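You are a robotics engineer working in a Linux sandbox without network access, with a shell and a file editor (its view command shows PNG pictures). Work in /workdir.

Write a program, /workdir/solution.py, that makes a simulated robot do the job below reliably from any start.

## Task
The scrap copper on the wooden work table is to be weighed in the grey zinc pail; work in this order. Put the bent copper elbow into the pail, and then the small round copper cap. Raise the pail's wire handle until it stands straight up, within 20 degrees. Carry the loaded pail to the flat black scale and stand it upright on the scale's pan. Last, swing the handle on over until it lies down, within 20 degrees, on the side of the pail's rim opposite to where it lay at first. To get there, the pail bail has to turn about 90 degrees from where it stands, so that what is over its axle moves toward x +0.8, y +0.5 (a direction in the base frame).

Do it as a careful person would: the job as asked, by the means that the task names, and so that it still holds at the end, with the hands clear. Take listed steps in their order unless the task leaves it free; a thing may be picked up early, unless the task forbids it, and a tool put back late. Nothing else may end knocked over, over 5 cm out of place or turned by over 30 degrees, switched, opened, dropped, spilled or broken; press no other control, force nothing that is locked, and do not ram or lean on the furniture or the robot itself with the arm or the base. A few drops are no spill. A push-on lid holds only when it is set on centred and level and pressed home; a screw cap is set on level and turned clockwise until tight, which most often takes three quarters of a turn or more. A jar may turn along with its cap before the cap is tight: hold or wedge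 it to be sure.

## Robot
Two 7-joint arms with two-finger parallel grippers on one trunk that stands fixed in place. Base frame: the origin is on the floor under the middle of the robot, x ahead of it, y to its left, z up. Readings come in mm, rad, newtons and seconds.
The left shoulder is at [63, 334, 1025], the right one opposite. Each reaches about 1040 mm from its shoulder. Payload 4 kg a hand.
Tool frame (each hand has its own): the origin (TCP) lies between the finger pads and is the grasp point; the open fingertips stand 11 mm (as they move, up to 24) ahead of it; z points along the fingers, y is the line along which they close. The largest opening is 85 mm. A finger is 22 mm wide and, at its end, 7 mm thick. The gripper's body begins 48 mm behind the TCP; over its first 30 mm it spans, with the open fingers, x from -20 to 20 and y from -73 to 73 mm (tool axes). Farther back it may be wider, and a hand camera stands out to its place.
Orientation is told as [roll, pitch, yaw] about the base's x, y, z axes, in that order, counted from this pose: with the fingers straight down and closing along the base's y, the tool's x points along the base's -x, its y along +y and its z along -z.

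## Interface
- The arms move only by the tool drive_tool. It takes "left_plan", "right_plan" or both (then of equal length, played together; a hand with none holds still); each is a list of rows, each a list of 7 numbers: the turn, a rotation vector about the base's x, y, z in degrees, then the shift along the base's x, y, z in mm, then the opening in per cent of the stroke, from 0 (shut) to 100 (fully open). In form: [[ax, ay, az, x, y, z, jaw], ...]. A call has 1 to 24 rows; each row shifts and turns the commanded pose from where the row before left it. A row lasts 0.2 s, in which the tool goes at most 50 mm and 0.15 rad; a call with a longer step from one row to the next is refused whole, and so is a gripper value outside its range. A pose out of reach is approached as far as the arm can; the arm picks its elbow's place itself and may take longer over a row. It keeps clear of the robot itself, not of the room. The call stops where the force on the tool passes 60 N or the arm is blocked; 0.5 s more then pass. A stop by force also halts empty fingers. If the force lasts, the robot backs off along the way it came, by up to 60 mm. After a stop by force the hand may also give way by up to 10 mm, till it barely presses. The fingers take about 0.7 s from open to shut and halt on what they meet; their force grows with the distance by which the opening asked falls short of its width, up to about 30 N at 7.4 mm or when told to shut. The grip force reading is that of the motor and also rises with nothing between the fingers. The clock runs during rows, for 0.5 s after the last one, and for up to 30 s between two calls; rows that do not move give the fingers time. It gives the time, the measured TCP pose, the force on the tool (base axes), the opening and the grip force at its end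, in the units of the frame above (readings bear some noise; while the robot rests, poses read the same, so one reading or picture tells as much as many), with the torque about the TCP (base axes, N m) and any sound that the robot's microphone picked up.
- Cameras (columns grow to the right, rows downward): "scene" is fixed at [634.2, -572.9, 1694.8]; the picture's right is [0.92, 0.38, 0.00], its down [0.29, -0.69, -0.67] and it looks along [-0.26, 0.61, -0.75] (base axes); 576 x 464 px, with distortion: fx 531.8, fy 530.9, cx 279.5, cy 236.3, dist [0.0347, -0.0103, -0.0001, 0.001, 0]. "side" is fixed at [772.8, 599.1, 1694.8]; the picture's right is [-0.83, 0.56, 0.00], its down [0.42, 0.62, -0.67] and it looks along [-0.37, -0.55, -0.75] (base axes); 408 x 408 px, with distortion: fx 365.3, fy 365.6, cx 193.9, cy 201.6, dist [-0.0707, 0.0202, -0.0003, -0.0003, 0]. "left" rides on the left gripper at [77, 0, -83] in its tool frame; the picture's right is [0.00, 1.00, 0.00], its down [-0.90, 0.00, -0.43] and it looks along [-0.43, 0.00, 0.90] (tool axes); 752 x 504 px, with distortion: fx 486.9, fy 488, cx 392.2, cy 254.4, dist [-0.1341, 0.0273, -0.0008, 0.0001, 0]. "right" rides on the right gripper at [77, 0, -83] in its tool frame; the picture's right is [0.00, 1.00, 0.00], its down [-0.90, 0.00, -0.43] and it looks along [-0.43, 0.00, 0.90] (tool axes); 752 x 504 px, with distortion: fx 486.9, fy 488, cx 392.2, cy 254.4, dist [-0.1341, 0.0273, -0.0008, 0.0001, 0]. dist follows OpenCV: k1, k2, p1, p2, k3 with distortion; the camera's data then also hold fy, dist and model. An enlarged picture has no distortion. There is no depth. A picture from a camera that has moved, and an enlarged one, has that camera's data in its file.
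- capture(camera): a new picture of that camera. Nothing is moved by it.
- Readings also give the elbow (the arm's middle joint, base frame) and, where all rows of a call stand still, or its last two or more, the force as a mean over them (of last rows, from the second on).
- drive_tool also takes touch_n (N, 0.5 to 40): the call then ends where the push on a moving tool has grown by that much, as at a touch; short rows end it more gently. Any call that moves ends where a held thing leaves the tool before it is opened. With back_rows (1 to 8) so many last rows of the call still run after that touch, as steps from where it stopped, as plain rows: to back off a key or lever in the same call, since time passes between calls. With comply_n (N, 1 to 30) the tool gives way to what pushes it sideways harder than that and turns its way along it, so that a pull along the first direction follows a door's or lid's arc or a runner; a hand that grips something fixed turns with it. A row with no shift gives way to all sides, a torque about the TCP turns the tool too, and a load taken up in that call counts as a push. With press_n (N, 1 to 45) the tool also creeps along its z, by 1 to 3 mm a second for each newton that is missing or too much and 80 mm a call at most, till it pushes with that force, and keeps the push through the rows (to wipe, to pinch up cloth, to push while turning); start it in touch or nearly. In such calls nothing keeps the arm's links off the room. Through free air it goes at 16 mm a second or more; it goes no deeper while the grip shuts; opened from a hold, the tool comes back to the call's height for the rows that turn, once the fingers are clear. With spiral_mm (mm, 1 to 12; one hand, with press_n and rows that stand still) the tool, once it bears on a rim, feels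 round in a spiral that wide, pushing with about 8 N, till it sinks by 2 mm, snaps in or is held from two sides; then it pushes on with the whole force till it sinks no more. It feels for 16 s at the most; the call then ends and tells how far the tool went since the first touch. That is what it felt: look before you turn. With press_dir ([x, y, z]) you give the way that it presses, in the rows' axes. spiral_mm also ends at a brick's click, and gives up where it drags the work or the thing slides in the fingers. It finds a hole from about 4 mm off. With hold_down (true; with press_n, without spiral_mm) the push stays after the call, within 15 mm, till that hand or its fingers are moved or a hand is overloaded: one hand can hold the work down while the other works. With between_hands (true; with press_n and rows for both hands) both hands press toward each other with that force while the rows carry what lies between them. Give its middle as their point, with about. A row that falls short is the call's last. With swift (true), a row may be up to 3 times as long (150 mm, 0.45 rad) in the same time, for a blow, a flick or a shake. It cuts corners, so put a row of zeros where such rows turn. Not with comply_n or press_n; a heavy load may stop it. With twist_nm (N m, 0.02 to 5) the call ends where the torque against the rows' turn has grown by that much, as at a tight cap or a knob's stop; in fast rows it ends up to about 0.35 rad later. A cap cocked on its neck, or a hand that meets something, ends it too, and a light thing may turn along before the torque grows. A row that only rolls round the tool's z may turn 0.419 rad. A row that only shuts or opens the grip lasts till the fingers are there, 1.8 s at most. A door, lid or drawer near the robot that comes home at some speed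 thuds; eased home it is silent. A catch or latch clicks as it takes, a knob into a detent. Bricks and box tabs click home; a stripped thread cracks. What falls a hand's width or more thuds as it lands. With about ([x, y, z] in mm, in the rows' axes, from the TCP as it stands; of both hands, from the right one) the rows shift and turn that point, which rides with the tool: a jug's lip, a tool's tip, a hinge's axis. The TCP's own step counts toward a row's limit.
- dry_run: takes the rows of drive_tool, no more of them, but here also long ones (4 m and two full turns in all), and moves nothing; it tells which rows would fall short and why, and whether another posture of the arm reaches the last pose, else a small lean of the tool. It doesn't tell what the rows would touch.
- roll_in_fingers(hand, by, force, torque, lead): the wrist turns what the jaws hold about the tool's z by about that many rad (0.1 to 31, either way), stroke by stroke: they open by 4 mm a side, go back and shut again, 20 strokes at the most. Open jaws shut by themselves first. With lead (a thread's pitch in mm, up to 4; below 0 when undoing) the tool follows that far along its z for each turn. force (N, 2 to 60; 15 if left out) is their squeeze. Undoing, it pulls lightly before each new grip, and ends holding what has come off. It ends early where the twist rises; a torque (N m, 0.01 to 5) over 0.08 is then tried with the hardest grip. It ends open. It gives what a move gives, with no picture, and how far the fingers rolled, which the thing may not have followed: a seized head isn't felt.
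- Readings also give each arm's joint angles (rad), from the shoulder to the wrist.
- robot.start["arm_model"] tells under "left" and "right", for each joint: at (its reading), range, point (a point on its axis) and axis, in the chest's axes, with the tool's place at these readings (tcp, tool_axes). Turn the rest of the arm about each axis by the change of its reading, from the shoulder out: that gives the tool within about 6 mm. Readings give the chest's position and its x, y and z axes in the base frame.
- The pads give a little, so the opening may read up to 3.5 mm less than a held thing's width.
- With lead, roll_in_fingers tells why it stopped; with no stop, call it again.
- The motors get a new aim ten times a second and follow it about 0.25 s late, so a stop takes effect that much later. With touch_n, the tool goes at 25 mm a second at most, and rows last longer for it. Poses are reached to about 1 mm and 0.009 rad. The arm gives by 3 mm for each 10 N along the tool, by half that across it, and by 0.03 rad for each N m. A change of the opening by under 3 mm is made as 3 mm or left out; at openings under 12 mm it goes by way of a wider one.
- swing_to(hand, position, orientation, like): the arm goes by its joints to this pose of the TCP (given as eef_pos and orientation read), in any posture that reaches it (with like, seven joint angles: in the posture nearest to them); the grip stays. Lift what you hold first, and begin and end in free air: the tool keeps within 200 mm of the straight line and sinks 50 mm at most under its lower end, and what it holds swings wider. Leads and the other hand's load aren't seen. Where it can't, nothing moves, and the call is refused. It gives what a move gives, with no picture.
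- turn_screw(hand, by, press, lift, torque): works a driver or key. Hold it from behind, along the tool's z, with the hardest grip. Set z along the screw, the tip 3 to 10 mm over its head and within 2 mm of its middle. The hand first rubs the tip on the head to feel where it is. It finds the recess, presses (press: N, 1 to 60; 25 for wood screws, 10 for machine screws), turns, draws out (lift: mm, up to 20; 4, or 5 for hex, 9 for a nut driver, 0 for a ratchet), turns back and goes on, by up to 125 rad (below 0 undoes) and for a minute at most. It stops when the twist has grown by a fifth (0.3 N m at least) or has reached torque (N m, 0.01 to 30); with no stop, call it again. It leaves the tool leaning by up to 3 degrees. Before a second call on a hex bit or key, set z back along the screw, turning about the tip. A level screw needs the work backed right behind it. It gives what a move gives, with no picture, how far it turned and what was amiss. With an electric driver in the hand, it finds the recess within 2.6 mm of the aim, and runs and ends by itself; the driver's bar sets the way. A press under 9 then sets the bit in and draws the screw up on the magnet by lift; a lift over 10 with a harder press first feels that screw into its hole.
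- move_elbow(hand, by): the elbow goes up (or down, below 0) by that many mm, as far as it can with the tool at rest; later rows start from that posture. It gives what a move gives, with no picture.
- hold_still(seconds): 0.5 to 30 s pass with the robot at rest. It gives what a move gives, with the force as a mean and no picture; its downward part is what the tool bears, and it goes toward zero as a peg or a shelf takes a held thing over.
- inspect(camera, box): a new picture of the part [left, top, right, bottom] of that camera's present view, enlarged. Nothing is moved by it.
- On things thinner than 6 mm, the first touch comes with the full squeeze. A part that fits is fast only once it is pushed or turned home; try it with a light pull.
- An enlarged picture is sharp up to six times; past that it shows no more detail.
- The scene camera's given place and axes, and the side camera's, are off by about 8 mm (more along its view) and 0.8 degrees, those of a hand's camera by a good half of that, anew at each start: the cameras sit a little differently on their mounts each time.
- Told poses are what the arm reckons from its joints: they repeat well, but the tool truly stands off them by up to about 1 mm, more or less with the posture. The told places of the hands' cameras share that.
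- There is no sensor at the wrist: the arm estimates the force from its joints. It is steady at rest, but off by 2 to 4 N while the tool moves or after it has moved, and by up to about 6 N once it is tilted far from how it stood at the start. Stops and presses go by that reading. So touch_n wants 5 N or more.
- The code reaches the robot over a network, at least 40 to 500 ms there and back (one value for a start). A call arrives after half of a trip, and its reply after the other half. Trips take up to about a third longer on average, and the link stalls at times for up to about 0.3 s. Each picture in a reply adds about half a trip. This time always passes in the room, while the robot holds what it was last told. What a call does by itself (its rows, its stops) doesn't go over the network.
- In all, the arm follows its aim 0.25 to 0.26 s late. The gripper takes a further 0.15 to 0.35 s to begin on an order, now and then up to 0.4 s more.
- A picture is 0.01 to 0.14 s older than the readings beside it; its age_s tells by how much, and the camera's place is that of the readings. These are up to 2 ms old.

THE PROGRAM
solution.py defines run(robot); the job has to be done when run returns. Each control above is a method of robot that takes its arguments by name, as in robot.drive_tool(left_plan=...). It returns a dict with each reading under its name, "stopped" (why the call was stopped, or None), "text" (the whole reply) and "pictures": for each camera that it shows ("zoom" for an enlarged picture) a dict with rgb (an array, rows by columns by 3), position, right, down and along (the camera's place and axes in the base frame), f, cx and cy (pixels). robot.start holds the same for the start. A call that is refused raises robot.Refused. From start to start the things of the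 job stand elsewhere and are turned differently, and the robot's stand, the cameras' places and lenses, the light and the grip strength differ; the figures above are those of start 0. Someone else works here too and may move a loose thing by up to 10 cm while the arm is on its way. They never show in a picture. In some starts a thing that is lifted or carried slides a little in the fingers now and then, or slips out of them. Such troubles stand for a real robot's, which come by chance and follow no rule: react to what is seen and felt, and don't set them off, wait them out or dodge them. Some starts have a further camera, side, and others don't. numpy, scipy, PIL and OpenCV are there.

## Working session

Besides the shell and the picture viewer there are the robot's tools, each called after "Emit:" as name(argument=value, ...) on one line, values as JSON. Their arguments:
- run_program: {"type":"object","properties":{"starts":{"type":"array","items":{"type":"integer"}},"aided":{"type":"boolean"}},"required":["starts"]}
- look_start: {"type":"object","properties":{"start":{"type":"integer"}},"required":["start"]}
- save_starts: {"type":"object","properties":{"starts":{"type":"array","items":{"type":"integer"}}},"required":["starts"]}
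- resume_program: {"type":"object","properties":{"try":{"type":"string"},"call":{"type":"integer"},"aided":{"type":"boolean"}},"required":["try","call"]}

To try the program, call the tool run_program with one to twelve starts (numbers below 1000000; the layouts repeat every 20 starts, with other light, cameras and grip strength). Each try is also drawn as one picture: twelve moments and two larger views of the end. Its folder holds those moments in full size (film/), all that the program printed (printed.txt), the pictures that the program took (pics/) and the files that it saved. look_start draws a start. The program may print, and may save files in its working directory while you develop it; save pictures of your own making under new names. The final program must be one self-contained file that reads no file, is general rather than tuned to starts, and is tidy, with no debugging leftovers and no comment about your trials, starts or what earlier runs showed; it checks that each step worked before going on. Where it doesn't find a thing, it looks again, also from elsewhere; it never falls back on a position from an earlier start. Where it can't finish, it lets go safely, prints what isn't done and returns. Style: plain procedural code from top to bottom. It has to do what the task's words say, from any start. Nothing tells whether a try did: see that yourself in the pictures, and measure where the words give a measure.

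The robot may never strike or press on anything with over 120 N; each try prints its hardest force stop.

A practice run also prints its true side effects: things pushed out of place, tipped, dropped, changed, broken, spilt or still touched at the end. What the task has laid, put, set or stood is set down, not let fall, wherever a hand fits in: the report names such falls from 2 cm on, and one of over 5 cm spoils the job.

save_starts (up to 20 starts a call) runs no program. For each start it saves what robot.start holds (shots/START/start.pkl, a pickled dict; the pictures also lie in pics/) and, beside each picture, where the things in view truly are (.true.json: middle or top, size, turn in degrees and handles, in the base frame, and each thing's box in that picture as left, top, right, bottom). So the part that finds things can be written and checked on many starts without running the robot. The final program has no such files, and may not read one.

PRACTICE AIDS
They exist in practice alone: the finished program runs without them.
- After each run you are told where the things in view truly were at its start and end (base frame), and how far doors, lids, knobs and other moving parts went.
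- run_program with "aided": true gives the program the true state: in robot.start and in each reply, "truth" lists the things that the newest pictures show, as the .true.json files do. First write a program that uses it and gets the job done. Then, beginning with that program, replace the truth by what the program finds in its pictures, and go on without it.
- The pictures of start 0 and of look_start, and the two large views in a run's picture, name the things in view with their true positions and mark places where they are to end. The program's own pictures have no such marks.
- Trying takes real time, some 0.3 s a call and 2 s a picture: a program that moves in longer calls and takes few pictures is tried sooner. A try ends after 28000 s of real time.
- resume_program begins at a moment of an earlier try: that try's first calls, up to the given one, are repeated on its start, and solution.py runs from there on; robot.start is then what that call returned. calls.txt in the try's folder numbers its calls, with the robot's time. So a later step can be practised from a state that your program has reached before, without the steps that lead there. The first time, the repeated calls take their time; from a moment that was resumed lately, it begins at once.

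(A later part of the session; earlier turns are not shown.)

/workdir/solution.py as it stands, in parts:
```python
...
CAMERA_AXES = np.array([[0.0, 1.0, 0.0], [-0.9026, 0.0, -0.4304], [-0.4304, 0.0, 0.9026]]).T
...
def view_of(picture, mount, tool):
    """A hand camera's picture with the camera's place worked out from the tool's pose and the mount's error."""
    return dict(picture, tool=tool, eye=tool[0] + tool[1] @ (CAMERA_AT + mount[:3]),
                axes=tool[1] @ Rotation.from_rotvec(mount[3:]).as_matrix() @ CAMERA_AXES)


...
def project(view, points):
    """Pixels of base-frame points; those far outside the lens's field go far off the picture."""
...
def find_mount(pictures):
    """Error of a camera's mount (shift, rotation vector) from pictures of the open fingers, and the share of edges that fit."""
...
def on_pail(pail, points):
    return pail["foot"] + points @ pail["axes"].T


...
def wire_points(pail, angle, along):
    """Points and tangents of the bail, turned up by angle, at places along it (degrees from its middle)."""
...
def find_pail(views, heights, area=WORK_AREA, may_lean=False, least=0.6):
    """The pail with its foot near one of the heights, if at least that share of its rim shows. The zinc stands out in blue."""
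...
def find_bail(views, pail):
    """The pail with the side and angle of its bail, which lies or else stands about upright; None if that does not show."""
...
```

```bash
cd /workdir && sed -n 421,830p solution.py
```

```text
    rest(robot, [other(hand)])
    return move(robot, hand, way_over(hand, end, height))


def watch(robot, target, height, aside=0.0):
    """A view of the target by the nearer hand, with the camera that high above it and that far to one side."""
    hand = min(HANDS, key=lambda hand: np.linalg.norm(target - state["shoulder"][hand]) + 60.0 * (hand == "left"))
    toward, distance = bearing(hand, target), np.linalg.norm((target - state["shoulder"][hand])[:2])
    out = 50.0 if distance < 520.0 else -60.0 - max(distance - 700.0, 0.0)
    if not holding(hand):
        state["opening"][hand] = STROKE
    go(robot, hand, camera_pose(hand, target + UP * height + level(toward) * out + level(toward + 90.0) * aside, target))
    return look(robot, hand)


# Finding things in pictures

PIECES = ("elbow", "cap")
WORK_AREA = np.array([[330.0, -520.0], [950.0, 660.0]])
SCALE_HEIGHT = 18.0
SCALE_BODY = (-128.0, 92.0, 85.0)  # near end, far end and half width, from the middle of the pan
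SCALE_DISPLAY = (-115.7, -91.0, 30.3)


def area_round(point, half):
    return point[:2] + np.array([[-half], [half]])


def free_part(view):
    """Mask of the picture that the hand itself does not cover."""
    if "free" not in view:
        view["free"] = np.zeros(view["rgb"].shape[:2], np.uint8)
        view["free"][4:-4, 4:-4] = 1
        low, high, _ = hand_boxes(view["opening"])
        for box in zip(low[:8] - 1.5, high[:8] + 1.5):
            corners = view["tool"][0] + np.array(list(product(*zip(*box)))) @ view["tool"][1].T
            cv2.fillConvexPoly(view["free"], cv2.convexHull(project(view, corners).astype(np.int32)), 0)
    return view["free"]


def shows(view, pixels):
    return map_coordinates(free_part(view), [pixels[..., 1], pixels[..., 0]], order=0) > 0


def log_colours(view):
    if "log" not in view:
        view["log"] = np.log(cv2.GaussianBlur(view["rgb"].astype(np.float32), (0, 0), 0.8) + 8.0)
    return view["log"]


def from_above(view, image, height, step, area=WORK_AREA):
    """The image laid onto a level plane, with rows along x and columns along y; which of it shows; and its points."""
    x, y = np.meshgrid(*(np.arange(low, high, step) for low, high in area.T), indexing="ij")
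    points = np.stack([x, y, np.full_like(x, height)], -1)
    pixels = project(view, points).astype(np.float32)
    return cv2.remap(image, pixels, None, cv2.INTER_LINEAR), cv2.remap(free_part(view), pixels, None, cv2.INTER_NEAREST), points


def best_outline(views, images, height, outlines, area=WORK_AREA):
    """Where on a level plane one of the outlines (points, their brighter sides) fits best: score, place and which one."""
    step, slopes, shown = 2.0, 0.0, 0.0
    for view, image in zip(views, images):
        flat, valid, points = from_above(view, image, height, step, area)
        valid = cv2.erode(valid, np.ones((5, 5), np.uint8)).astype(np.float32)
        slope = np.array(np.gradient(cv2.GaussianBlur(flat, (0, 0), 0.9)))
        slopes, shown = slopes + valid * slope / (np.linalg.norm(slope, axis=0) + 0.03), shown + valid
    best = (-np.inf, None, None)
    for which, (edge, brighter) in enumerate(outlines):
        half = int(np.abs(edge[:, :2]).max() / step) + 2
        kernels = np.zeros((3, 2 * half + 1, 2 * half + 1), np.float32)
        for kernel, values in zip(kernels, (brighter[:, 0], brighter[:, 1], 1.0)):
            np.add.at(kernel, tuple(np.round(edge[:, :2] / step).astype(int).T + half), values)
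        along_x, along_y, seen = (cv2.filter2D(layer, -1, kernel, borderType=cv2.BORDER_CONSTANT)
                                  for layer, kernel in zip((*slopes, shown), kernels))
        fewest = 0.4 * len(views) * len(edge)
        scores = (along_x + along_y) / (0.6 * np.maximum(seen, fewest) + fewest)
        if scores.max() > best[0]:
            best = (float(scores.max()), points[np.unravel_index(scores.argmax(), scores.shape)], which)
    return best


def fit_edges(views, images, edges_of, guess, spread, reaches):
    """Changes a model's numbers till its edges (points, tangents, brighter sides) lie on those of the pictures.

    Gives the numbers, and for each edge point in each view whether it shows and whether it fits.
    """
    numbers = guess
    for reach in reaches:
        offsets, marks = np.arange(-reach, reach + 0.01, 0.25), []
        for view, image in zip(views, images):
            pixels, normals = across(view, *edges_of(numbers, view))
            line = pixels[:, None] + offsets[:, None] * normals[:, None]
            rise = sample(image, line + 0.8 * normals[:, None]) - sample(image, line - 0.8 * normals[:, None])
            found, strength = peaks(np.tanh(rise / 0.25) * (1.0 - 0.3 * (offsets / reach) ** 2), offsets)
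            marks.append((pixels + found[:, None] * normals, normals, strength, shows(view, pixels)))
        places, normals, strength, shown = (np.array(column) for column in zip(*marks))
        weight = shown * np.clip(strength / 0.3, 0, 1)

        def misses(trial):
            return np.sum((np.array([project(view, edges_of(trial, view)[0]) for view in views]) - places) * normals, -1)

        def residuals(trial):
            scaled = (weight * misses(trial)).ravel() / (0.3 + 0.15 * reach)
            return np.r_[np.sign(scaled) * np.sqrt(np.log1p(scaled ** 2)), (trial - guess) / spread]

        numbers = least_squares(residuals, numbers, x_scale=spread, max_nfev=12).x
    return numbers, shown, shown & (np.abs(misses(numbers)) < 1.5) & (strength > 0.15)


def rim_edges(numbers, view):
    """The rim's outer edge as the view shows it, for the rim's middle and the slant of the pail's axis."""
    axes = pail_at(numbers[:3], unit([numbers[3], numbers[4], 1.0]), 0.0, 0.0)["axes"]
    outward = ring(1.0, 0.0, 120) @ axes.T
    points, tangents = numbers[:3] + (RIM_RADIUS - RIM_TUBE) * outward, np.cross(axes[:, 2], outward)
    aside = np.cross(tangents, view["eye"] - points)
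    aside /= np.linalg.norm(aside, axis=1)[:, None]
    return points + RIM_TUBE * aside, tangents, -aside


def find_pail(views, heights, area=WORK_AREA, may_lean=False, least=0.6):
    """The pail with its foot near one of the heights, if at least that share of its rim shows. The zinc stands out in blue."""
    images = [np.ascontiguousarray(log_colours(view)[..., 2]) for view in views]
    circle = [(ring(RIM_RADIUS, 0.0, 240), ring(-1.0, 0.0, 240))]
    outlines = [best_outline(views, images, height + RIM_HEIGHT, circle, area) for height in heights]
    middle = max(outlines, key=lambda outline: outline[0])[1]
    spread = np.array([10.0, 10.0, 10.0 if len(heights) > 1 else 0.01, 1e-5, 1e-5])
    numbers, shown, fits = fit_edges(views, images, rim_edges, np.r_[middle, 0.0, 0.0], spread, (8, 5, 3, 2))
    if may_lean and fits.sum() < 0.8 * shown.sum():
        spread = np.array([15.0, 15.0, 15.0, 0.2, 0.2])
        leaning = fit_edges(views, images, rim_edges, numbers, spread, (20, 14, 10, 7, 5, 3, 2))
        if np.linalg.norm(leaning[0][3:]) > 0.07 and leaning[2].sum() > 1.15 * fits.sum():
            numbers, shown, fits = leaning
    if fits.sum() < 0.5 * shown.sum() or fits.mean() < least:
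        return None
    up = unit([numbers[3], numbers[4], 1.0])
    return pail_at(numbers[:3] - RIM_HEIGHT * up, up, 0.0, 0.0)


def edge_field(view, blur):
    """For each pixel the direction across its edge as a vector of twice the angle, of length 1 on any clear edge."""
    down, right = np.gradient(log_colours(view), axis=(0, 1))
    field = np.stack([(right ** 2 - down ** 2).mean(2), 2 * (right * down).mean(2)])
    return [cv2.GaussianBlur(part, (0, 0), blur) for part in field / (np.linalg.norm(field, axis=0) + 0.03 ** 2)]


def bail_scores(views, pails, blur):
    """For each of the pails, which differ in their bails alone, how much of the wire that should show does so.

    Beside the rim, where other edges abound, the weaker of the wire's borders counts, unless the rim hides the inner one.
    """
    along = np.arange(-88.5, 89.0, 3.0)
    wires = np.array([wire_points(pail, pail["angle"], along) for pail in pails])
    points, tangents = wires[:, 0].reshape(-1, 3), wires[:, 1].reshape(-1, 3)
    up, rim = pails[0]["axes"][:, 2], on_pail(pails[0], UP * RIM_HEIGHT)
    above, scores = (points - rim) @ up > 10.0, 0.0
    for view in views:
        field, answers, clear = edge_field(view, blur), [], []
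        aside = np.cross(tangents, view["eye"] - points)
        aside *= np.copysign(WIRE_RADIUS / np.linalg.norm(aside, axis=1), np.sum(aside * (points - rim), 1))[:, None]
        for border, margin in ((points + aside, 1.0), (points - aside, 0.0)):
            pixels, normals = across(view, border, tangents, aside)
            doubled = normals[:, 0] ** 2 - normals[:, 1] ** 2, 2 * normals.prod(1)
            answers.append(sum(sample(part, pixels) * expected for part, expected in zip(field, doubled)))
            sight, depth = view["eye"] - border, (rim - border) @ up
            past_rim = np.linalg.norm(border + sight * (depth / (sight @ up))[:, None] - rim, axis=1) - RIM_RADIUS
            clear.append(shows(view, pixels) * np.maximum(np.clip(past_rim - margin, 0, 1), above))
        both = np.where(above, np.mean(answers, 0), np.min(answers, 0))
        answer = answers[0] + clear[1] * (both - answers[0])
        scores = scores + (2.0 * clear[0] * (answer - 0.33)).reshape(len(pails), -1).sum(1)
    return scores


def find_bail(views, pail):
    """The pail with the side and angle of its bail, which lies or else stands about upright; None if that does not show."""
    def best_of(sides, angles, blur):
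        pails = [pail_at(pail["foot"], pail["axes"][:, 2], side, angle) for side, angle in product(sides, angles)]
        return max(zip(bail_scores(views, pails, blur), pails), key=lambda pair: pair[0])

    lying = best_of(np.arange(-180.0, 180.0, 0.5), [0.0], 0.5)
    rough, steps = best_of(np.arange(0.0, 180.0, 3.0), np.arange(60.0, 121.0, 2.0), 2.5)[1], np.arange(-3.0, 3.1, 0.5)
    standing = best_of(rough["side"] + steps, rough["angle"] + steps, 0.5)
    score, best = max(lying, standing, key=lambda pair: pair[0])
    return best if score > 5.0 else None


def box_edges(back, front, half_width, corner, spacing):
    """Points on the sides of a rectangle, short of its corners, and the outward directions there."""
    xs, ys = np.arange(back + corner, front - corner, spacing), np.arange(corner - half_width, half_width - corner, spacing)
    rows = [(x, s * half_width, 0, 0, s, 0) for x in xs for s in (-1, 1)]
    rows += [(x, y, 0, s, 0, 0) for y in ys for x, s in ((back, -1), (front, 1))]
    return np.array(rows).reshape(-1, 2, 3).swapaxes(0, 1)


def find_scale(view, before=None):
    """The middle of the scale's pan and the scale's axes, from its dark outline and its light display; or None.

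    Given the scale as it was before, it only looks near that.
    """
    body, display = box_edges(*SCALE_BODY, 14.0, 5.0), box_edges(*SCALE_DISPLAY, 2.0, 1.5)
    points, brighter = np.vstack([body[0], display[0]]), np.vstack([body[1], -display[1]])
    on_body = np.arange(len(points)) < len(body[0])
    image, top = np.ascontiguousarray(log_colours(view)[..., 1]), state["table"] + SCALE_HEIGHT

    def axes_of(yaw):
        return np.column_stack([level(yaw), level(yaw + 90.0), UP])

    def edges_of(numbers, view):
        places, normals = np.r_[numbers[:2], top] + points @ axes_of(numbers[2]).T, brighter @ axes_of(numbers[2]).T
        facing = on_body & (np.sum((view["eye"] - places) * normals, 1) > 0)
        return places - np.outer(facing, UP) * (SCALE_HEIGHT - 3.0), np.cross(UP, normals), normals

    yaws = azimuth_of(before["axes"][:, 0]) + np.arange(-48.0, 49.0, 4.0) if before else np.arange(-180.0, 180.0, 4.0)
    outlines = [(points @ axes_of(yaw).T, brighter @ axes_of(yaw).T) for yaw in yaws]
    _, pan, which = best_outline([view], [image], top, outlines, area_round(before["pan"], 240.0) if before else WORK_AREA)
    numbers, _, fits = fit_edges([view], [image], edges_of, np.r_[pan[:2], yaws[which]], np.array([10.0, 10.0, 4.0]), (6, 4, 2))
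    places, _, normals = (part[~on_body] for part in edges_of(numbers, view))
    inside, outside = (sample(image, project(view, places + offset * normals)) for offset in (2.5, -3.0))
    if fits[0, on_body].mean() < 0.3 or fits[0, ~on_body].mean() < 0.5 or np.median(inside - outside) < 0.55:
        return None
    return {"pan": np.r_[numbers[:2], top], "axes": axes_of(numbers[2])}


def tints(view, height, area):
    """Redness and yellowness on a level plane, 1 mm a pixel, less those of the wood; which of it shows; and its points."""
    colours = log_colours(view)
    tint = colours[..., :2] - colours[..., 1:]
    woody = (tint[..., 0] > 0.12) & (tint[..., 1] > 0.22)
    flat, valid, points = from_above(view, tint - np.median(tint[woody], axis=0) if woody.any() else tint, height, 1.0, area)
    return flat, valid > 0, points


def disc(size):
    return cv2.getStructuringElement(cv2.MORPH_ELLIPSE, (size, size))


def copper_pieces(view, support, area=WORK_AREA, redder=0.11, longest=66.0):
    """The coppery patches of fitting size that lie on a level plane, each named by its size."""
    tint, valid, points = tints(view, support + 12.0, area)
    mask = ((tint[..., 0] > redder) & (tint[..., 1] > redder - 0.16) & valid).astype(np.uint8)
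    mask = cv2.morphologyEx(cv2.morphologyEx(mask, cv2.MORPH_CLOSE, disc(9)), cv2.MORPH_OPEN, disc(5))
    foreign = valid & ((np.abs(tint[..., 0]) > 0.11) | (tint[..., 1] < -0.2))
    pieces = []
    for contour in cv2.findContours(mask, cv2.RETR_EXTERNAL, cv2.CHAIN_APPROX_NONE)[0]:
        centre, sides, angle = cv2.minAreaRect(contour)
        short, long = sorted(sides)
        if short < 11.0 or long < 17.0 or long > longest:
            continue
        own = cv2.fillConvexPoly(np.zeros_like(mask), cv2.convexHull(contour), 1)
        distance = cv2.distanceTransform(1 - own, cv2.DIST_L2, 3)
        if not valid[distance < 3].all():
            continue
        foot = np.r_[area[0] + centre[::-1], support]
        slant = np.linalg.norm((view["eye"] - foot)[:2]) / (view["eye"][2] - support)
        name = "elbow" if short > 27.5 or long - 15.0 * slant > 29.0 else "cap"
        closings = np.arange(0.0, 180.0, 15.0) if name == "cap" and long - short < 3.0 else (-angle, 90.0 - angle)
        outline = points[contour[::4, 0, 1], contour[::4, 0, 0]] - UP * 12.0
        band = valid & (distance > 3) & (distance < 25)
        near = foreign & (distance > 4) & (distance < 70)
        pieces.append({"name": name, "foot": foot, "outline": outline, "area": cv2.contourArea(contour), "length": long,
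                       "widths": [(closing, np.ptp(outline @ level(closing)) + 1.0) for closing in closings],
                       "neighbours": points[::3, ::3][near[::3, ::3]] + UP * 3.0, "on_wood": 1.0 - foreign[band].mean()})
    return pieces


def over_scale(point):
    x, y, _ = (point - state["scale"]["pan"]) @ state["scale"]["axes"]
    return SCALE_BODY[0] < x < SCALE_BODY[1] and abs(y) < SCALE_BODY[2]


def find_copper(view, name):
    """The piece of that name where it lies on the table or on the scale, or None."""
    pan = state["scale"]["pan"]
    pieces = [piece for piece in copper_pieces(view, state["table"])
              if piece["on_wood"] > 0.45 and not over_scale(piece["foot"])]
    pieces += [piece for piece in copper_pieces(view, pan[2], area_round(pan, 190.0))
               if over_scale(piece["foot"]) and not in_pail_from(view, piece["foot"])]
    return max((piece for piece in pieces if piece["name"] == name), key=lambda piece: piece["on_wood"], default=None)


def in_pail_from(view, point):
    """Whether the view sees the pail's opening where the point would be."""
    rim = on_pail(state["pail"], UP * RIM_HEIGHT)
    sight = view["eye"] - point
    return np.linalg.norm(point + sight * (rim[2] - point[2]) / sight[2] - rim) < RIM_RADIUS


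def find_load(view, pail):
    """The copper on the pail's floor, by name, with its places from the middle. Two pieces that touch show as one patch.

    The elbow goes in first, so a small patch with no elbow beside it is not taken for the cap.
    """
    load = {}
    for piece in copper_pieces(view, pail["foot"][2] + PAIL_FLOOR, area_round(pail["foot"], 90.0), redder=0.0, longest=85.0):
        place = (piece["foot"] - pail["foot"]) * [1, 1, 0]
        if np.linalg.norm(place) < PAIL_RADII[0]:
            merged = piece["area"] > 900.0 and piece["length"] > 46.0
            load.update({name: place for name in (PIECES if merged else [piece["name"]])})
    return load if "elbow" in load else {}


def find_free_spot(view):
    """A bare spot of the table that both arms reach with ease, or None."""
    tint, valid, points = tints(view, state["table"], WORK_AREA)
    tint = cv2.GaussianBlur(tint, (0, 0), 3.0)
    bare = valid & (np.abs(tint[..., 0]) < 0.11) & (tint[..., 1] > -0.08)
    room = np.minimum(cv2.distanceTransform(np.pad(bare, 1).astype(np.uint8), cv2.DIST_L2, 3)[1:-1, 1:-1], 65.0)
    farthest = np.max([np.linalg.norm((points - state["shoulder"][hand])[..., :2], axis=2) for hand in HANDS], 0)
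    merit = np.where((farthest < 840.0) & (room > 35.0), room - farthest / 40.0, -np.inf)
    return {"foot": points[np.unravel_index(merit.argmax(), merit.shape)]} if np.isfinite(merit.max()) else None


# Looking for things

def search(robot, find, name, near=None, hands=HANDS):
    """Looks from more and more places, first over the spot where the thing should be, till find sees it in a view."""
    found = near is not None and find(watch(robot, near, 420.0))
    if found:
        return found
    rest(robot)
    for hand in hands:
        found = find(look(robot, hand))
        if found:
            return found
    for aside in (0.0, -130.0):
        for x, y in ((540, 420), (580, 180), (600, -40), (600, -280), (740, -160), (740, 60)):
            found = find(watch(robot, np.array([x, y, state["table"]]), 440.0, aside))
            if found:
                return found
    raise Trouble(f"the {name} was not found")


def search_pail(robot, heights, near):
    return search(robot, lambda view: find_pail([view], heights, may_lean=True), "pail", near, HANDS[::-1])


def study_pail(robot):
    """Finds the pail, its bail and its load anew from two sides. The bail's angle counts from the side where it lay first."""
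    heights = state["table"] + (np.arange(-10.0, 31.0, 10.0) if "pail" in state else np.arange(-30.0, 31.0, 10.0))
    pail, near = state.get("pail"), None
    for attempt in range(5):
        pail = pail or search_pail(robot, heights, near)
        near, rim = pail["foot"], on_pail(pail, UP * RIM_HEIGHT)
        views = [watch(robot, rim, 290.0 + 8.0 * attempt, side * (95.0 + 10.0 * attempt)) for side in (1, -1)]
        pail = find_pail(views, heights, area_round(rim, 280.0), may_lean=True)
        with_bail = pail and np.linalg.norm(pail["foot"] - near) < 45.0 and find_bail(views, pail)
        if with_bail:
            turned = "pail" in state and abs(wrap(with_bail["side"] - state["pail"]["side"])) > 90.0
            state["pail"] = from_other_side(with_bail) if turned else with_bail
            for view in views:
                state["load"].update(find_load(view, pail))
            return
    raise Trouble("the pail and its handle could not be made out")


def pail_shift(view):
    """How far the pail stands from where it was seen last; None if the view does not show it."""
    foot = state["pail"]["foot"]
    seen = find_pail([view], [foot[2]], area_round(foot, 250.0), least=0.3)
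    return None if seen is None else (seen["foot"] - foot) * [1, 1, 0]


def come_to_pail(robot, hand, pose):
    """Takes the hand to a pose at the pail, unless a look from above shows that this was moved. Tells whether it got there."""
    if not go(robot, hand, raised(hand, pose, OVER_BAIL)):
        return False
    view, rim = look(robot, hand), on_pail(state["pail"], ring(RIM_RADIUS, RIM_HEIGHT, 60))
    if upright(state["pail"]) and shows(view, project(view, rim)).mean() > 0.48:
        shift = pail_shift(view)
        if shift is None or np.linalg.norm(shift) > 12.0:
            return False
    return move(robot, hand, [pose], step=25.0)


def check_scale(robot, hands=HANDS):
    """Looks whether the scale has been moved. The pail hides much of it, so a small difference does not count."""
    for hand in hands:
        seen = find_scale(look(robot, hand), state["scale"])
        if seen:
            if np.linalg.norm(seen["pan"] - state["scale"]["pan"]) > 15.0:
                state["scale"] = seen
            return


# Swinging the bail

FORK_WIDE, FORK_NARROW, FORK_BITE = 36.0, 15.0, 9.0
FORK_PLACES = (0.0, -22.5, 22.5, -45.0, 45.0, -56.25, 56.25)


def fork_pose(pail, angle, fork, opening, bite, below=0.0):
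    """The pose in which the lower pad bears the wire, with its tip reaching past it by bite.

    Also tells how squarely the pad bears, and the way across the wire into the bail.
    """
    along, z, flip = fork
    point, tangent = wire_points(pail, angle, along)
    rising = pail["axes"] @ [-np.sin(np.radians(angle)), 0.0, np.cos(np.radians(angle))]
    normal = unit(np.cross(z, tangent))
    normal *= np.copysign(1.0, normal @ rising)
    deeper = unit(z - tangent * (z @ tangent))
    x = np.cross(flip * normal, z)
    corner = 11.0 * np.clip(x @ deeper / 0.3, -1, 1) * x
    tip = point - (WIRE_RADIUS + below) * normal + (bite - 11.0 * abs(x @ deeper) + corner @ deeper) * deeper - corner
    place = tip + opening / 2 * normal - tip_ahead(opening) * z
    return (place, np.column_stack([x, flip * normal, z])), float(normal @ rising), deeper


def fork_path(pail, fork):
    """The fork's poses: coming under the lying wire, past the rim with the wide opening, to upright with the narrow one.
```

```bash
cd /workdir && sed -n 831,1230p solution.py; for d in runs/028_* runs/029_*; do echo "$d: $(cat $d/printed.txt | tr '\n' '|')"; done
```

```text
    Also gives the bail's angles in the last two stretches.
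    """
    under, _, deeper = fork_pose(pail, 0.0, fork, FORK_WIDE, FORK_BITE, below=7.0)
    past_rim = np.degrees(np.arcsin(27.0 / (BAIL_RADIUS * np.cos(np.radians(fork[0])))))
    handover = past_rim + 20.0
    angles = np.r_[np.linspace(0, past_rim, 4), past_rim + 10.0, handover, np.linspace(handover + 10.0, 90.0, 5)]
    entry = [shifted(under, UP * 35.0 - 19.0 * deeper), shifted(under, -19.0 * deeper), under]
    low = [fork_pose(pail, angle, fork, FORK_WIDE, np.interp(angle, (past_rim, handover), (FORK_BITE, 15.0)))[0]
           for angle in angles[:6]]
    high = [fork_pose(pail, angle, fork, FORK_NARROW, 16.0)[0] for angle in angles[6:]]
    return entry, low, high, angles


def astride(pail, angle, fork):
    """Poses before and at the standing wire, which comes midway between the wide fingers."""
    pose = fork_pose(pail, angle, fork, FORK_WIDE, 14.0, below=FORK_WIDE / 2 - WIRE_RADIUS)[0]
    return [shifted(pose, -55.0 * fork[1]), pose]


def plan_forks(pail):
    """Ways to take the bail between the fingers and swing it between lying at the pail's side and upright, the best first.

    A fork is the place along the wire, the direction of the fingers, and which of them is the lower one.
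    Halfway up the wire has to slide on the pad, and it wedges there unless the pad bears squarely.
    """
    wall, plans = wall_points(pail, 84.0), []
    for along, azimuth, tilt, flip in product(FORK_PLACES, range(-60, 76, 15), (35, 45, 55, 65, 78), (-1, 1)):
        fork = (along, tool_axes(azimuth, tilt)[:, 2], flip)
        skew = abs(wrap(azimuth - (pail["side"] + along + 180.0)))
        if skew > 70:
            continue
        lying, halfway, standing = (fork_pose(pail, angle, fork, FORK_WIDE, FORK_BITE)[1] for angle in (0.0, 40.0, 90.0))
        if min(lying, standing) < 0.5:
            continue
        entry, low, high, angles = fork_path(pail, fork)
        stages = [(pose, FORK_WIDE, 0.0) for pose in entry]
        stages += zip(low + high, [FORK_WIDE] * len(low) + [FORK_NARROW] * len(high), angles)
        strains = {hand: max(strain(hand, pose) for pose, _, _ in stages[1::2]) for hand in HANDS}
        if min(strains.values()) > 1:
            continue
        room = min(min(clearance(pose, opening, wall, skip=2),
                       clearance(pose, opening, wire_points(pail, angle, np.arange(-88.0, 89, 4))[0], skip=4))
                   for pose, opening, angle in stages[2::2] + stages[-1:])
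        ahead = max(extent(pose, opening, level(0)) for pose, opening, _ in stages) - pail["foot"][0]
        lowest = -max(extent(pose, opening, -UP) for pose, opening, _ in stages) - pail["foot"][2]
        if room < 1 or ahead > 110 or lowest < 60:
            continue
        cost = ((along / 56) ** 2 + (skew / 60) ** 2 + (azimuth / 90) ** 2 + 0.3 * (tilt > 70)
                + 4 * max(0.7 - min(lying, standing), 0) + 10 * max(0.94 - halfway, 0)
                + max(6 - room, 0) / 8 + max(ahead - 60, 0) / 80)
        plans += [(cost + strains[hand] + 0.3 * (hand == "left"), hand, fork) for hand in HANDS if strains[hand] <= 1]
    return [plan[1:] for plan in sorted(plans, key=lambda plan: plan[0])]


def swing_bail(robot, pail, upward, failures):
    """Raises the bail that lies at the pail's side, or lays the standing one down there. After failures it takes other ways."""
    rest(robot)
    plans, skip = plan_forks(pail), failures ** 2 // 3
    for hand, fork in (plans[skip:] + plans[:skip])[:20]:
        entry, low, high, _ = fork_path(pail, fork)
        top = astride(pail, 90.0 if upward else pail["angle"], fork)
        path = (entry + low[1::2] + high[::2] + top[:1])[::1 if upward else -1]
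        if can_follow(robot, hand, way_over(hand, path[0]) + path[1:]):
            break
    else:
        raise Trouble("the pail's handle is out of reach")
    state["opening"][hand] = FORK_WIDE
    if not come_to_pail(robot, hand, path[0]):
        return
    if upward:
        stretches = [(FORK_WIDE, entry[1:] + low), (FORK_NARROW, high), (FORK_WIDE, [shifted(high[-1], -55.0 * fork[1])])]
    else:
        stretches = [(FORK_WIDE, top[1:]), (FORK_NARROW, high[::-1]), (FORK_WIDE, (entry + low)[::-1])]
    for opening, poses in stretches:
        if opening != state["opening"][hand]:
            set_opening(robot, hand, opening)
        if not move(robot, hand, poses, step=9.0):
            set_opening(robot, hand, FORK_WIDE)
            move(robot, hand, [shifted(pose_of(hand), -40.0 * fork[1])], step=9.0)
            return


# Putting the copper into the pail

HOVER = 85.0
RELEASE_PLAY = 11.0


def plan_grasp(hand, piece):
    """The best pose for taking a piece across one of its sides, the opening to come with, and the piece's width; or None."""
    wall, best = wall_points(state["pail"]), (np.inf, None)
    for (closing, width), side, tilt in product(piece["widths"], (-90.0, 90.0), (15, 25, 35, 45)):
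        azimuth = wrap(closing + side)
        axes = tool_axes(azimuth, tilt)
        along = (piece["outline"].mean(0) - piece["foot"]) @ level(azimuth) + 0.25 * (tilt - 38.0)
        corner = piece["foot"] + UP * 2.5 + level(azimuth) * along
        pose = (corner + 11.0 * axes[:, 0] - tip_ahead(width) * axes[:, 2], axes)
        effort = max(strain(hand, pose), strain(hand, shifted(pose, UP * HOVER)))
        if effort > 1 or abs(azimuth) > 110 or clearance(pose, width + 16.0, wall) < 5.0:
            continue
        ahead = extent(pose, width + 16.0, level(0)) - piece["foot"][0]
        for play in (16.0, 9.0):
            room = clearance(pose, width + play, piece["neighbours"])
            cost = (effort + max(8.0 - room, 0.0) / 2 + max(ahead - 30.0, 0.0) / 25 + 0.5 * (play < 10)
                    + (wrap(azimuth - bearing(hand, pose[0])) / 90) ** 2 + abs(tilt - 28) / 100)
            if cost < best[0]:
                best = (cost, (pose, width + play, width))
    return best[1]


def holding(hand):
    return state["opening"][hand] == 0.0 and state["readings"][hand + "_grip_width"] > 9.0


def pick_up(robot, hand, piece):
    """Comes over the piece, looks again till it lies as expected, and takes it. Gives the piece as it lay, or None."""
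    plan = plan_grasp(hand, piece)
    state["opening"][hand] = STROKE
    for _ in range(4):
        if plan is None or not go(robot, hand, shifted(plan[0], UP * HOVER), OVER_RIM):
            return None
        before, piece = piece, find_copper(look(robot, hand), piece["name"])
        plan = piece and plan_grasp(hand, piece)
        if plan and np.linalg.norm(piece["foot"] - before["foot"]) < 20.0:
            break
    else:
        return None
    pose, opening, width = plan
    state["opening"][hand] = opening
    if move(robot, hand, [shifted(pose, UP * HOVER), shifted(pose, UP * 28.0)], step=15.0):
        move(robot, hand, [pose], step=5.0, touch_n=10.0)
        if np.linalg.norm(pose_of(hand)[0] - pose[0]) < 4.5:
            if abs(set_opening(robot, hand, 0.0) - width) < 7.0:
                state["taken from"] = pose_of(hand)
                return piece
            set_opening(robot, hand, opening)
    move(robot, hand, [shifted(pose_of(hand), UP * HOVER)], step=20.0)
    return None


def set_down(robot, hand, pose):
    """Lowers the held piece to the pose, lets go unless something was in the way, and draws up. Tells whether it let go."""
    above = pose_of(hand)
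    if move(robot, hand, [shifted(pose, UP * 20.0)], step=15.0, touch_n=12.0):
        move(robot, hand, [pose], step=4.0, touch_n=7.0)
    arrived = holding(hand) and pose_of(hand)[0][2] < pose[0][2] + 24.0
    if arrived:
        set_opening(robot, hand, state["readings"][hand + "_grip_width"] + RELEASE_PLAY)
    move(robot, hand, [shifted(pose_of(hand), UP * 15.0), above], step=15.0)
    return arrived


def lay_on_table(robot, hand, pose, height):
    """Carries the held piece at that height to where the hand has this pose, and leaves it there."""
    if move(robot, hand, way_over(hand, shifted(pose, UP * 45.0), height), step=20.0):
        set_down(robot, hand, shifted(pose, UP * 1.0))


def plan_release(held):
    """The right hand's pose that has the held points on the pail's floor, with most room to the wall and the load."""
    pail, best = state["pail"], (-np.inf, None)
    taken = [pail["foot"] + place for place in state["load"].values()]
    around = np.vstack([wall_points(pail)] + [spot + ring(22.0, 15.0, 12) for spot in taken])
    opening, toward = state["readings"]["right_grip_width"] + RELEASE_PLAY, bearing("right", pail["foot"])
    for turn, tilt in product(range(-60, 61, 20), (5, 10, 15, 20, 25)):
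        axes = tool_axes(toward + turn, tilt)
        body = held @ axes.T
        height = PAIL_FLOOR + 2.0 + max(extent((np.zeros(3), axes), opening, -UP), -body[:, 2].min())
        for out in 2.2 * tilt - 24.0 + np.arange(-10.0, 10.1, 4.0):
            pose = (pail["foot"] + UP * height + level(toward + turn) * out, axes)
            places = (pose[0] + body - pail["foot"])[:, :2]
            room = min(clearance(pose, opening, around), PAIL_RADII[0] - 2.0 - np.linalg.norm(places, axis=1).max(), 10.0,
                       *(np.linalg.norm(places - place[:2], axis=1).min() - 20.0 for place in state["load"].values()))
            leaves_room = 0.1 * min(np.linalg.norm(places.mean(0)), 35.0) + 0.03 * turn * (not taken)
            merit = room + leaves_room - 3.0 * strain("right", pose)
            if merit > best[0] and strain("right", shifted(pose, UP * OVER_RIM)) < 1:
                best = (merit, pose)
    if best[1] is None:
        raise Trouble("the pail is out of reach")
    return best[1]


def bring_to_pail(robot, piece):
    """Carries the piece in the right hand over the pail, looks where that stands now, and sets the piece on its floor.

    Gives the place from the floor's middle where it let go, or None.
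    """
    place, axes = pose_of("right")
    held = (np.vstack([piece["outline"], piece["outline"] + UP * 17.0]) - place) @ axes
    move(robot, "right", [raised("right", pose_of("right"), 40.0)], step=12.0)
    for _ in range(4):
        pose, foot = plan_release(held), state["pail"]["foot"]
        above = shifted(pose, UP * OVER_RIM)
        if not (holding("right") and move(robot, "right", way_over("right", above, OVER_RIM - 10.0), step=25.0)):
            return None
        shift = pail_shift(look(robot, "right"))
        if shift is None:
            shift = search_pail(robot, [foot[2]], foot)["foot"] - foot
        elif np.linalg.norm(shift) < 15.0 and move(robot, "right", [shifted(above, shift)]):
            if set_down(robot, "right", shifted(pose, shift)):
                return (pose[0] + pose[1] @ held.mean(0) - foot) * [1, 1, 0]
        state["pail"] = dict(state["pail"], foot=foot + shift)
    return None


def put_back(robot, hand):
    """Lays a piece that the hand still holds where it was taken from."""
    if holding(hand):
        lay_on_table(robot, hand, state["taken from"], OVER_RIM)


def put_in_pail(robot, name):
    """The right hand puts the piece into the pail; the left one first brings it nearer if need be.

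    A piece that does not show in the pail counts as in it only if it was let go there and shows nowhere else.
    """
    near, let_go_at = None, None
    for _ in range(7):
        try:
            piece = search(robot, lambda view: find_copper(view, name), name, near)
        except Trouble:
            if let_go_at is None:
                raise
            state["load"][name] = let_go_at
            return
        hand = next((hand for hand in HANDS[::-1] if plan_grasp(hand, piece)), None)
        if hand is None:
            raise Trouble(f"the {name} is out of reach")
        spot = search(robot, find_free_spot, "free spot on the table")["foot"] if hand == "left" else None
        rest(robot)
        near, piece, let_go_at = piece["foot"], pick_up(robot, hand, piece), None
        if piece is None:
            continue
        if hand == "left":
            lay_on_table(robot, hand, shifted(pose_of(hand), spot - piece["foot"]), 45.0)
        else:
            let_go_at = bring_to_pail(robot, piece)
        put_back(robot, hand)
        study_pail(robot)
        if name in state["load"]:
            return
        near = None
    raise Trouble(f"the {name} could not be put into the pail")


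# Carrying the pail

CARRY_OPENING, CARRY_LIFT = 40.0, 25.0


def plan_carries(pail, pan):
    """Ways to carry the pail by its standing bail, the best first: the hand, and its poses gripping, lifted and over the pan."""
    top, tangent = wire_points(pail, pail["angle"], 0.0)
    way = pan + UP * (CARRY_LIFT + AXLE_HEIGHT + BAIL_RADIUS) - top
    wire, plans = wire_points(pail, pail["angle"], np.arange(-88.0, 89, 4))[0], []
    for azimuth, tilt, flip in product(range(-75, 91, 15), range(5, 56, 10), (-1, 1)):
        z = tool_axes(azimuth, tilt)[:, 2]
        y = flip * unit(np.cross(z, tangent))
        grip = (top - 2.0 * z, np.column_stack([np.cross(y, z), y, z]))
        if clearance(grip, CARRY_OPENING, wire) < 5.0 or clearance(grip, 4.0, wire, skip=6) < 5.0:
            continue
        poses = [grip, shifted(grip, UP * way[2]), shifted(grip, way)]
        ahead = extent(grip, CARRY_OPENING, level(0)) - pail["foot"][0]
        cost = 2.0 * abs(y[2]) + max(ahead - 50.0, 0.0) / 60 + abs(tilt - 25) / 100
        for hand in HANDS:
            effort = max(strain(hand, pose) for pose in poses[1:])
            if effort <= 1:
                plans.append((cost + effort + 0.3 * (hand == "left"), hand, poses))
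    return [plan[1:] for plan in sorted(plans, key=lambda plan: plan[0])]


def has_bail(hand):
    return 1.5 < state["readings"][hand + "_grip_width"] < 9.0


def stand_on_pan(robot, hand):
    """With the pail hanging over the scale: sees how it hangs and where the pan is now, and lowers the one onto the other."""
    for _ in range(3):
        if not has_bail(hand):
            return
        foot = pose_of(hand)[0] - UP * (AXLE_HEIGHT + BAIL_RADIUS + 2.0)
        hanging = find_pail([look(robot, hand)], foot[2] + np.array([-12.0, -6.0, 0.0]), area_round(foot, 140.0), least=0.3)
        check_scale(robot, [other(hand)])
        way = state["scale"]["pan"] - (hanging["foot"] if hanging else foot)
        if not move(robot, hand, [shifted(pose_of(hand), way * [1, 1, 0])], step=8.0) or np.linalg.norm(way[:2]) < 25.0:
            break
    lower(robot, hand, -way[2])


def lower(robot, hand, height):
    """Lowers the hanging pail by the height, or till it stands."""
    if has_bail(hand):
        move(robot, hand, [shifted(pose_of(hand), -UP * (height + 1.5))], step=3.0, touch_n=7.0)


def carry_pail(robot):
    """Takes the pail by its standing bail and stands it on the pan. It lets go early where a step goes amiss."""
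    state["scale"] = search(robot, find_scale, "scale")
    rest(robot)
    pail = state["pail"]
    for hand, (grip, lifted, over_pan) in plan_carries(pail, state["scale"]["pan"])[:20]:
        before = shifted(grip, -60.0 * grip[1][:, 2])
        if can_follow(robot, hand, way_over(hand, before) + [grip, lifted, over_pan]):
            break
    else:
        raise Trouble("the pail cannot be carried to the scale")
    state["opening"][hand] = CARRY_OPENING
    if not come_to_pail(robot, hand, before):
        return
    if move(robot, hand, [grip], step=12.0):
        set_opening(robot, hand, 0.0)
        if has_bail(hand) and move(robot, hand, [lifted], step=6.0) and move(robot, hand, [over_pan], step=12.0):
            stand_on_pan(robot, hand)
        elif has_bail(hand):
            move(robot, hand, [shifted(grip, UP * (pose_of(hand)[0] - grip[0])[2])], step=12.0)
            lower(robot, hand, (pose_of(hand)[0] - grip[0])[2])
    set_opening(robot, hand, CARRY_OPENING)
    state["pail"] = dict(pail, foot=np.r_[pose_of(hand)[0][:2], pail["foot"][2]])
    move(robot, hand, [shifted(pose_of(hand), -60.0 * grip[1][:, 2])], step=15.0)


# The job

def prepare(robot):
    """Takes the arms to rest, checks the hand cameras' mounts, and finds the pail, the table's height and the scale."""
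    state.clear()
    state.update(readings=dict(robot.start), opening={}, mount={}, shoulder={}, load={}, table=USUAL_TABLE_HEIGHT)
    chest, chest_axes = np.array(robot.start["chest position"]), np.array(robot.start["chest axes"])
    for hand in HANDS:
        state["opening"][hand] = STROKE
        state["shoulder"][hand] = chest + robot.start["arm_model"][hand]["point"][1] @ chest_axes
    rest(robot)
    for hand in HANDS:
        calibrate(robot, hand)
    study_pail(robot)
    state["table"] = state["pail"]["foot"][2]
    state["scale"] = search(robot, find_scale, "scale")


def stands_on_pan(within):
    offset = state["pail"]["foot"] - state["scale"]["pan"]
    return np.linalg.norm(offset[:2]) < within and abs(offset[2]) < 7.0 and upright(state["pail"])


def weigh(robot):
    """Raises the bail, carries the pail to the pan and lays the bail over, each till a look shows that it worked."""
    tries = {"raise": 0, "carry": 0, "lay": 0}
    while max(tries.values()) < 6:
        pail = state["pail"]
        placed = stands_on_pan(25.0 if tries["lay"] or tries["carry"] > 2 else 12.0)
        if placed and pail["angle"] > 160.0:
            return
        if not 45.0 < pail["angle"] < 135.0:
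            swing_bail(robot, pail if pail["angle"] < 90.0 else from_other_side(pail), True, tries["raise"])
            tries["raise"] += 1
        elif not placed:
            carry_pail(robot)
            rest(robot)
            check_scale(robot)
            tries["carry"] += 1
        else:
            swing_bail(robot, from_other_side(pail), False, tries["lay"])
            tries["lay"] += 1
        study_pail(robot)
    raise Trouble("the pail and its handle would not stay as they were put")


def left_undone():
    pail = state.get("pail")
    steps = [(f"the {name} in the pail", name in state["load"]) for name in PIECES]
    steps += [("the pail on the scale's pan", "scale" in state and stands_on_pan(25.0)),
              ("the handle laid over on the other side", pail is not None and pail["angle"] > 160.0)]
    return [step for step, done in steps if not done]


def let_go(robot):
    """Sets down whatever a hand still holds and takes the hands away."""
    for hand in HANDS:
        put_back(robot, hand)
        if has_bail(hand):
            lower(robot, hand, CARRY_LIFT + SCALE_HEIGHT)
            set_opening(robot, hand, CARRY_OPENING)
    rest(robot)


def run(robot):
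    try:
        prepare(robot)
        for name in PIECES:
            put_in_pail(robot, name)
        weigh(robot)
    except (Trouble, robot.Refused) as trouble:
        print("Stopped:", trouble)
    let_go(robot)
    undone = left_undone()
    if undone:
        print("Not done:", "; ".join(undone))
    else:
        print("Done: the copper is in the pail on the scale, and the handle is laid over.")
runs/028_start100: Done: the copper is in the pail on the scale, and the handle is laid over.|
runs/028_start103: Done: the copper is in the pail on the scale, and the handle is laid over.|
runs/028_start104: Done: the copper is in the pail on the scale, and the handle is laid over.|
runs/028_start105: Done: the copper is in the pail on the scale, and the handle is laid over.|
runs/028_start106: Done: the copper is in the pail on the scale, and the handle is laid over.|
runs/028_start107: Done: the copper is in the pail on the scale, and the handle is laid over.|
runs/028_start109: Done: the copper is in the pail on the scale, and the handle is laid over.|
runs/028_start113: Done: the copper is in the pail on the scale, and the handle is laid over.|
runs/028_start115: Done: the copper is in the pail on the scale, and the handle is laid over.|
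runs/028_start118: Done: the copper is in the pail on the scale, and the handle is laid over.|
runs/029_start101: Done: the copper is in the pail on the scale, and the handle is laid over.|
runs/029_start102: Done: the copper is in the pail on the scale, and the handle is laid over.|
runs/029_start108: Done: the copper is in the pail on the scale, and the handle is laid over.|
runs/029_start110: Done: the copper is in the pail on the scale, and the handle is laid over.|
runs/029_start111: Done: the copper is in the pail on the scale, and the handle is laid over.|
runs/029_start112: Done: the copper is in the pail on the scale, and the handle is laid over.|
runs/029_start114: Done: the copper is in the pail on the scale, and the handle is laid over.|
runs/029_start116: Done: the copper is in the pail on the scale, and the handle is laid over.|
runs/029_start117: Done: the copper is in the pail on the scale, and the handle is laid over.|
runs/029_start119: Done: the copper is in the pail on the scale, and the handle is laid over.|
```

```bash
cd /workdir && ls; ls runs/029_start111 runs/029_start111/pics | head -60; cut -c1-170 runs/029_start111/calls.txt | sed -n 1,115p
```

```text
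base.py
bel.py
cal.pkl
cal2.py
cal_exp.py
cam.py
data.py
dev.sh
events.py
ex1.py
ex10.py
ex11.py
ex12.py
ex13.py
ex2.py
ex3.py
ex4.py
ex5.py
ex6.py
ex7.py
ex8.py
ex9.py
exlib.py
fk2.py
fk3.py
fk4.py
fk5.py
fk6.py
fk7.py
forks.py
hang.py
layouts.py
lib.py
mont.py
pan.py
parts
parts_bak_024
pics
reach.py
rep.py
runs
share.py
shots
showlog.py
solution.py
start0
stats.py
summ.py
t.py
t2.py
t3.py
tlog.py
view
runs/029_start111:
calls.txt
film
film.png
pics
printed.txt
solution.py

runs/029_start111/pics:
000_left.json
000_left.png
000_right.json
000_right.png
000_scene.json
000_scene.png
000_side.json
000_side.png
007_left.json
007_left.png
009_right.json
009_right.png
011_right.json
011_right.png
014_right.json
014_right.png
016_right.json
016_right.png
019_left.json
019_left.png
020_left.json
020_left.png
023_right.json
023_right.png
032_right.json
032_right.png
042_right.json
042_right.png
045_right.json
045_right.png
047_left.json
047_left.png
050_right.json
050_right.png
058_right.json
058_right.png
067_right.json
067_right.png
069_right.json
069_right.png
075_left.json
075_left.png
088_right.json
088_right.png
090_right.json
090_right.png
092_left.json
092_left.png
096_left.json
096_left.png
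103_left.json
1 4.0 s drive_tool
2 7.8 s drive_tool
3 12.0 s drive_tool
4 16.0 s drive_tool
5 16.4 s capture
6 17.9 s drive_tool
7 18.3 s capture
8 19.8 s drive_tool
9 20.2 s capture
10 23.9 s drive_tool
11 24.3 s capture
12 27.2 s drive_tool
13 27.6 s capture
14 31.3 s drive_tool
15 31.7 s capture
16 34.0 s capture
17 40.4 s drive_tool
18 40.7 s capture
19 43.0 s drive_tool
20 45.0 s drive_tool
21 47.8 s drive_tool
22 50.0 s drive_tool
23 53.7 s drive_tool
24 57.2 s drive_tool
25 57.7 s capture
26 59.1 s drive_tool
27 66.9 s drive_tool
28 69.0 s drive_tool
29 70.3 s drive_tool
30 73.8 s drive_tool
31 76.0 s drive_tool
32 76.6 s capture
33 79.5 s drive_tool
34 79.9 s capture
35 83.6 s drive_tool
36 84.0 s capture
37 89.5 s drive_tool
38 89.9 s capture
39 92.2 s drive_tool
40 94.3 s drive_tool
41 95.8 s drive_tool
42 97.3 s drive_tool
43 103.2 s drive_tool
44 103.6 s capture
45 105.0 s drive_tool
46 112.8 s drive_tool
47 114.7 s drive_tool
48 116.3 s drive_tool
49 119.8 s drive_tool
50 122.5 s drive_tool
51 122.9 s capture
52 125.8 s drive_tool
53 126.2 s capture
54 129.9 s drive_tool
55 130.7 s dry_run
56 135.0 s drive_tool
57 135.4 s capture
58 137.7 s drive_tool
59 142.3 s drive_tool
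60 143.8 s drive_tool
61 146.5 s drive_tool
62 148.2 s drive_tool
63 150.6 s drive_tool
64 154.8 s drive_tool
65 156.7 s drive_tool
66 159.8 s drive_tool
67 160.2 s capture
68 163.2 s drive_tool
69 163.6 s capture
70 167.3 s drive_tool
71 167.8 s capture
72 170.1 s dry_run
73 175.0 s drive_tool
74 175.4 s capture
75 176.9 s drive_tool
76 179.0 s drive_tool
77 180.7 s drive_tool
78 183.2 s drive_tool
79 188.1 s drive_tool
80 188.5 s capture
81 189.2 s capture
82 190.7 s drive_tool
83 193.7 s drive_tool
84 195.8 s drive_tool
85 197.5 s drive_tool
86 200.9 s drive_tool
87 202.6 s drive_tool
88 203.0 s capture
89 206.4 s drive_tool
90 206.8 s capture
91 209.9 s drive_tool
92 210.3 s capture
93 214.6 s drive_tool
94 216.9 s dry_run
95 221.9 s drive_tool
96 222.4 s capture
97 224.5 s drive_tool
98 226.8 s drive_tool
99 228.3 s drive_tool
100 231.8 s drive_tool
101 233.5 s drive_tool
102 239.0 s drive_tool
103 242.7 s drive_tool
104 244.4 s drive_tool
105 247.5 s drive_tool
106 247.9 s capture
107 251.0 s drive_tool
108 251.4 s capture
109 255.4 s drive_tool
```

```bash
cd /workdir && f=$(ls runs/029_start111/pics/*.json | sed -n 12p); echo $f; cat $f | head -c 1500; echo; ls runs | tail -60 | tr '\n' ' '
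```

```text
runs/029_start111/pics/023_right.json
{"position": [627.5, 300.3, 1084.0], "right": [0.7042, -0.71, 0.0058], "down": [-0.6673, -0.6644, -0.3366], "along": [0.2429, 0.2331, -0.9416], "f": 486.9, "cx": 392.2, "cy": 254.4, "fy": 488.0, "dist": [-0.1341, 0.0273, -0.0008, 0.0001, 0], "model": "radial", "age_s": 0.035}
020_start15 020_start17 020_start18 020_start19 020_start8 021_start15 022_start20 022_start21 022_start22 022_start23 022_start24 022_start25 022_start26 022_start27 022_start28 022_start29 023_start30 023_start31 023_start32 023_start33 023_start34 023_start35 023_start36 023_start37 023_start38 023_start39 024_start40 024_start41 024_start42 024_start43 024_start44 024_start45 025_start46 025_start47 025_start48 025_start49 025_start50 025_start51 026_start46 027_start51 028_start100 028_start103 028_start104 028_start105 028_start106 028_start107 028_start109 028_start113 028_start115 028_start118 029_start101 029_start102 029_start108 029_start110 029_start111 029_start112 029_start114 029_start116 029_start117 029_start119 
```

```bash
cd /workdir && cat > upcheck.py <<'EOF'
import glob, json, os, sys
import numpy as np, cv2
from PIL import Image
import solution as S

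def load(path):
    d = json.load(open(path))
    d["rgb"] = np.array(Image.open(path[:-5] + ".png").convert("RGB"))
    return d

def tool_of(p):
    u, _, vt = np.linalg.svd(np.column_stack([p["right"], p["down"], p["along"]]) @ S.CAMERA_AXES.T)
    axes = u @ vt
    return np.array(p["position"]) - axes @ S.CAMERA_AT, axes

tiles = []
for d in sorted(glob.glob("runs/028_*") + glob.glob("runs/029_*")):
    calls = [l.split()[-1] for l in open(d + "/calls.txt") if l.strip()]
    pics = sorted(p for p in glob.glob(d + "/pics/*.json") if not os.path.basename(p).startswith("000"))
    caps = [i for i, c in enumerate(calls) if c == "capture"]
    assert len(caps) == len(pics), d
    dry = [i for i, c in enumerate(calls) if c == "dry_run"]
    groups = [dry[0]] + [b for a, b in zip(dry, dry[1:]) if b - a > 1]
    before_carry = [k for k, i in enumerate(caps) if groups[0] < i < groups[1]]
    pair = before_carry[1:3]
    views = []
    for k in pair:
        hand = "left" if "left" in pics[k] else "right"
        first = next(p for p in pics if hand in p)
        mount, _ = S.find_mount([load(f"{d}/pics/000_{hand}.json"), load(first)])
        p = load(pics[k])
        views.append(dict(S.view_of(p, mount, tool_of(p)), opening=85.0))
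    pail = S.find_pail(views, 860 + np.arange(-10.0, 31.0, 10.0))
    bail = S.find_bail(views, pail)
    print(d, "stages", len(groups), "foot", pail["foot"].round(), "off upright %.1f deg" % abs(bail["angle"] - 90), flush=True)
    v = views[0]
    img = v["rgb"].copy()
    for px in S.project(v, S.wire_points(bail, bail["angle"], np.arange(-88.0, 89, 11))[0]):
        cv2.circle(img, tuple(px.astype(int).tolist()), 2, (255, 0, 0), -1)
    c = S.project(v, S.on_pail(bail, S.UP * 150.0)).astype(int)
    pad = cv2.copyMakeBorder(img, 200, 200, 200, 200, cv2.BORDER_CONSTANT)
    tile = cv2.resize(pad[c[1] + 10:c[1] + 390, c[0] + 10:c[0] + 390], (300, 300), interpolation=cv2.INTER_AREA)
    cv2.putText(tile, d[-3:], (5, 20), 0, 0.6, (255, 255, 0), 2)
    tiles.append(tile)
Image.fromarray(np.vstack([np.hstack(tiles[i:i + 5]) for i in range(0, 20, 5)])).save("view/upright_check.png")
EOF
PYTHONDONTWRITEBYTECODE=1 python upcheck.py; md5sum solution.py runs/028_start100/solution.py runs/029_start111/solution.py
```

```text
runs/028_start100 stages 3 foot [ 579. -210.  860.] off upright 1.0 deg
runs/028_start103 stages 3 foot [ 696. -143.  860.] off upright 2.5 deg
runs/028_start104 stages 3 foot [ 685. -200.  861.] off upright 1.5 deg
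runs/028_start105 stages 3 foot [ 635. -242.  859.] off upright 0.5 deg
runs/028_start106 stages 3 foot [ 629. -259.  860.] off upright 0.5 deg
runs/028_start107 stages 3 foot [ 682. -237.  860.] off upright 1.5 deg
runs/028_start109 stages 3 foot [ 558. -199.  859.] off upright 2.0 deg
runs/028_start113 stages 3 foot [ 600. -186.  860.] off upright 1.0 deg
runs/028_start115 stages 3 foot [ 704. -208.  860.] off upright 0.5 deg
runs/028_start118 stages 3 foot [ 662. -217.  860.] off upright 0.5 deg
runs/029_start101 stages 3 foot [ 564. -264.  860.] off upright 1.5 deg
runs/029_start102 stages 3 foot [ 579. -203.  860.] off upright 2.5 deg
runs/029_start108 stages 3 foot [ 587. -248.  860.] off upright 1.5 deg
runs/029_start110 stages 3 foot [ 689. -173.  860.] off upright 2.5 deg
runs/029_start111 stages 3 foot [ 751. -159.  860.] off upright 1.0 deg
runs/029_start112 stages 3 foot [ 610. -220.  859.] off upright 1.0 deg
runs/029_start114 stages 3 foot [ 527. -253.  860.] off upright 1.0 deg
runs/029_start116 stages 3 foot [ 621. -148.  860.] off upright 0.5 deg
runs/029_start117 stages 3 foot [ 587. -250.  859.] off upright 1.0 deg
runs/029_start119 stages 3 foot [ 569. -195.  860.] off upright 1.5 deg
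992bb4f1342d55c3a7b872a1a156da3d  solution.py
992bb4f1342d55c3a7b872a1a156da3d  runs/028_start100/solution.py
992bb4f1342d55c3a7b872a1a156da3d  runs/029_start111/solution.py
```

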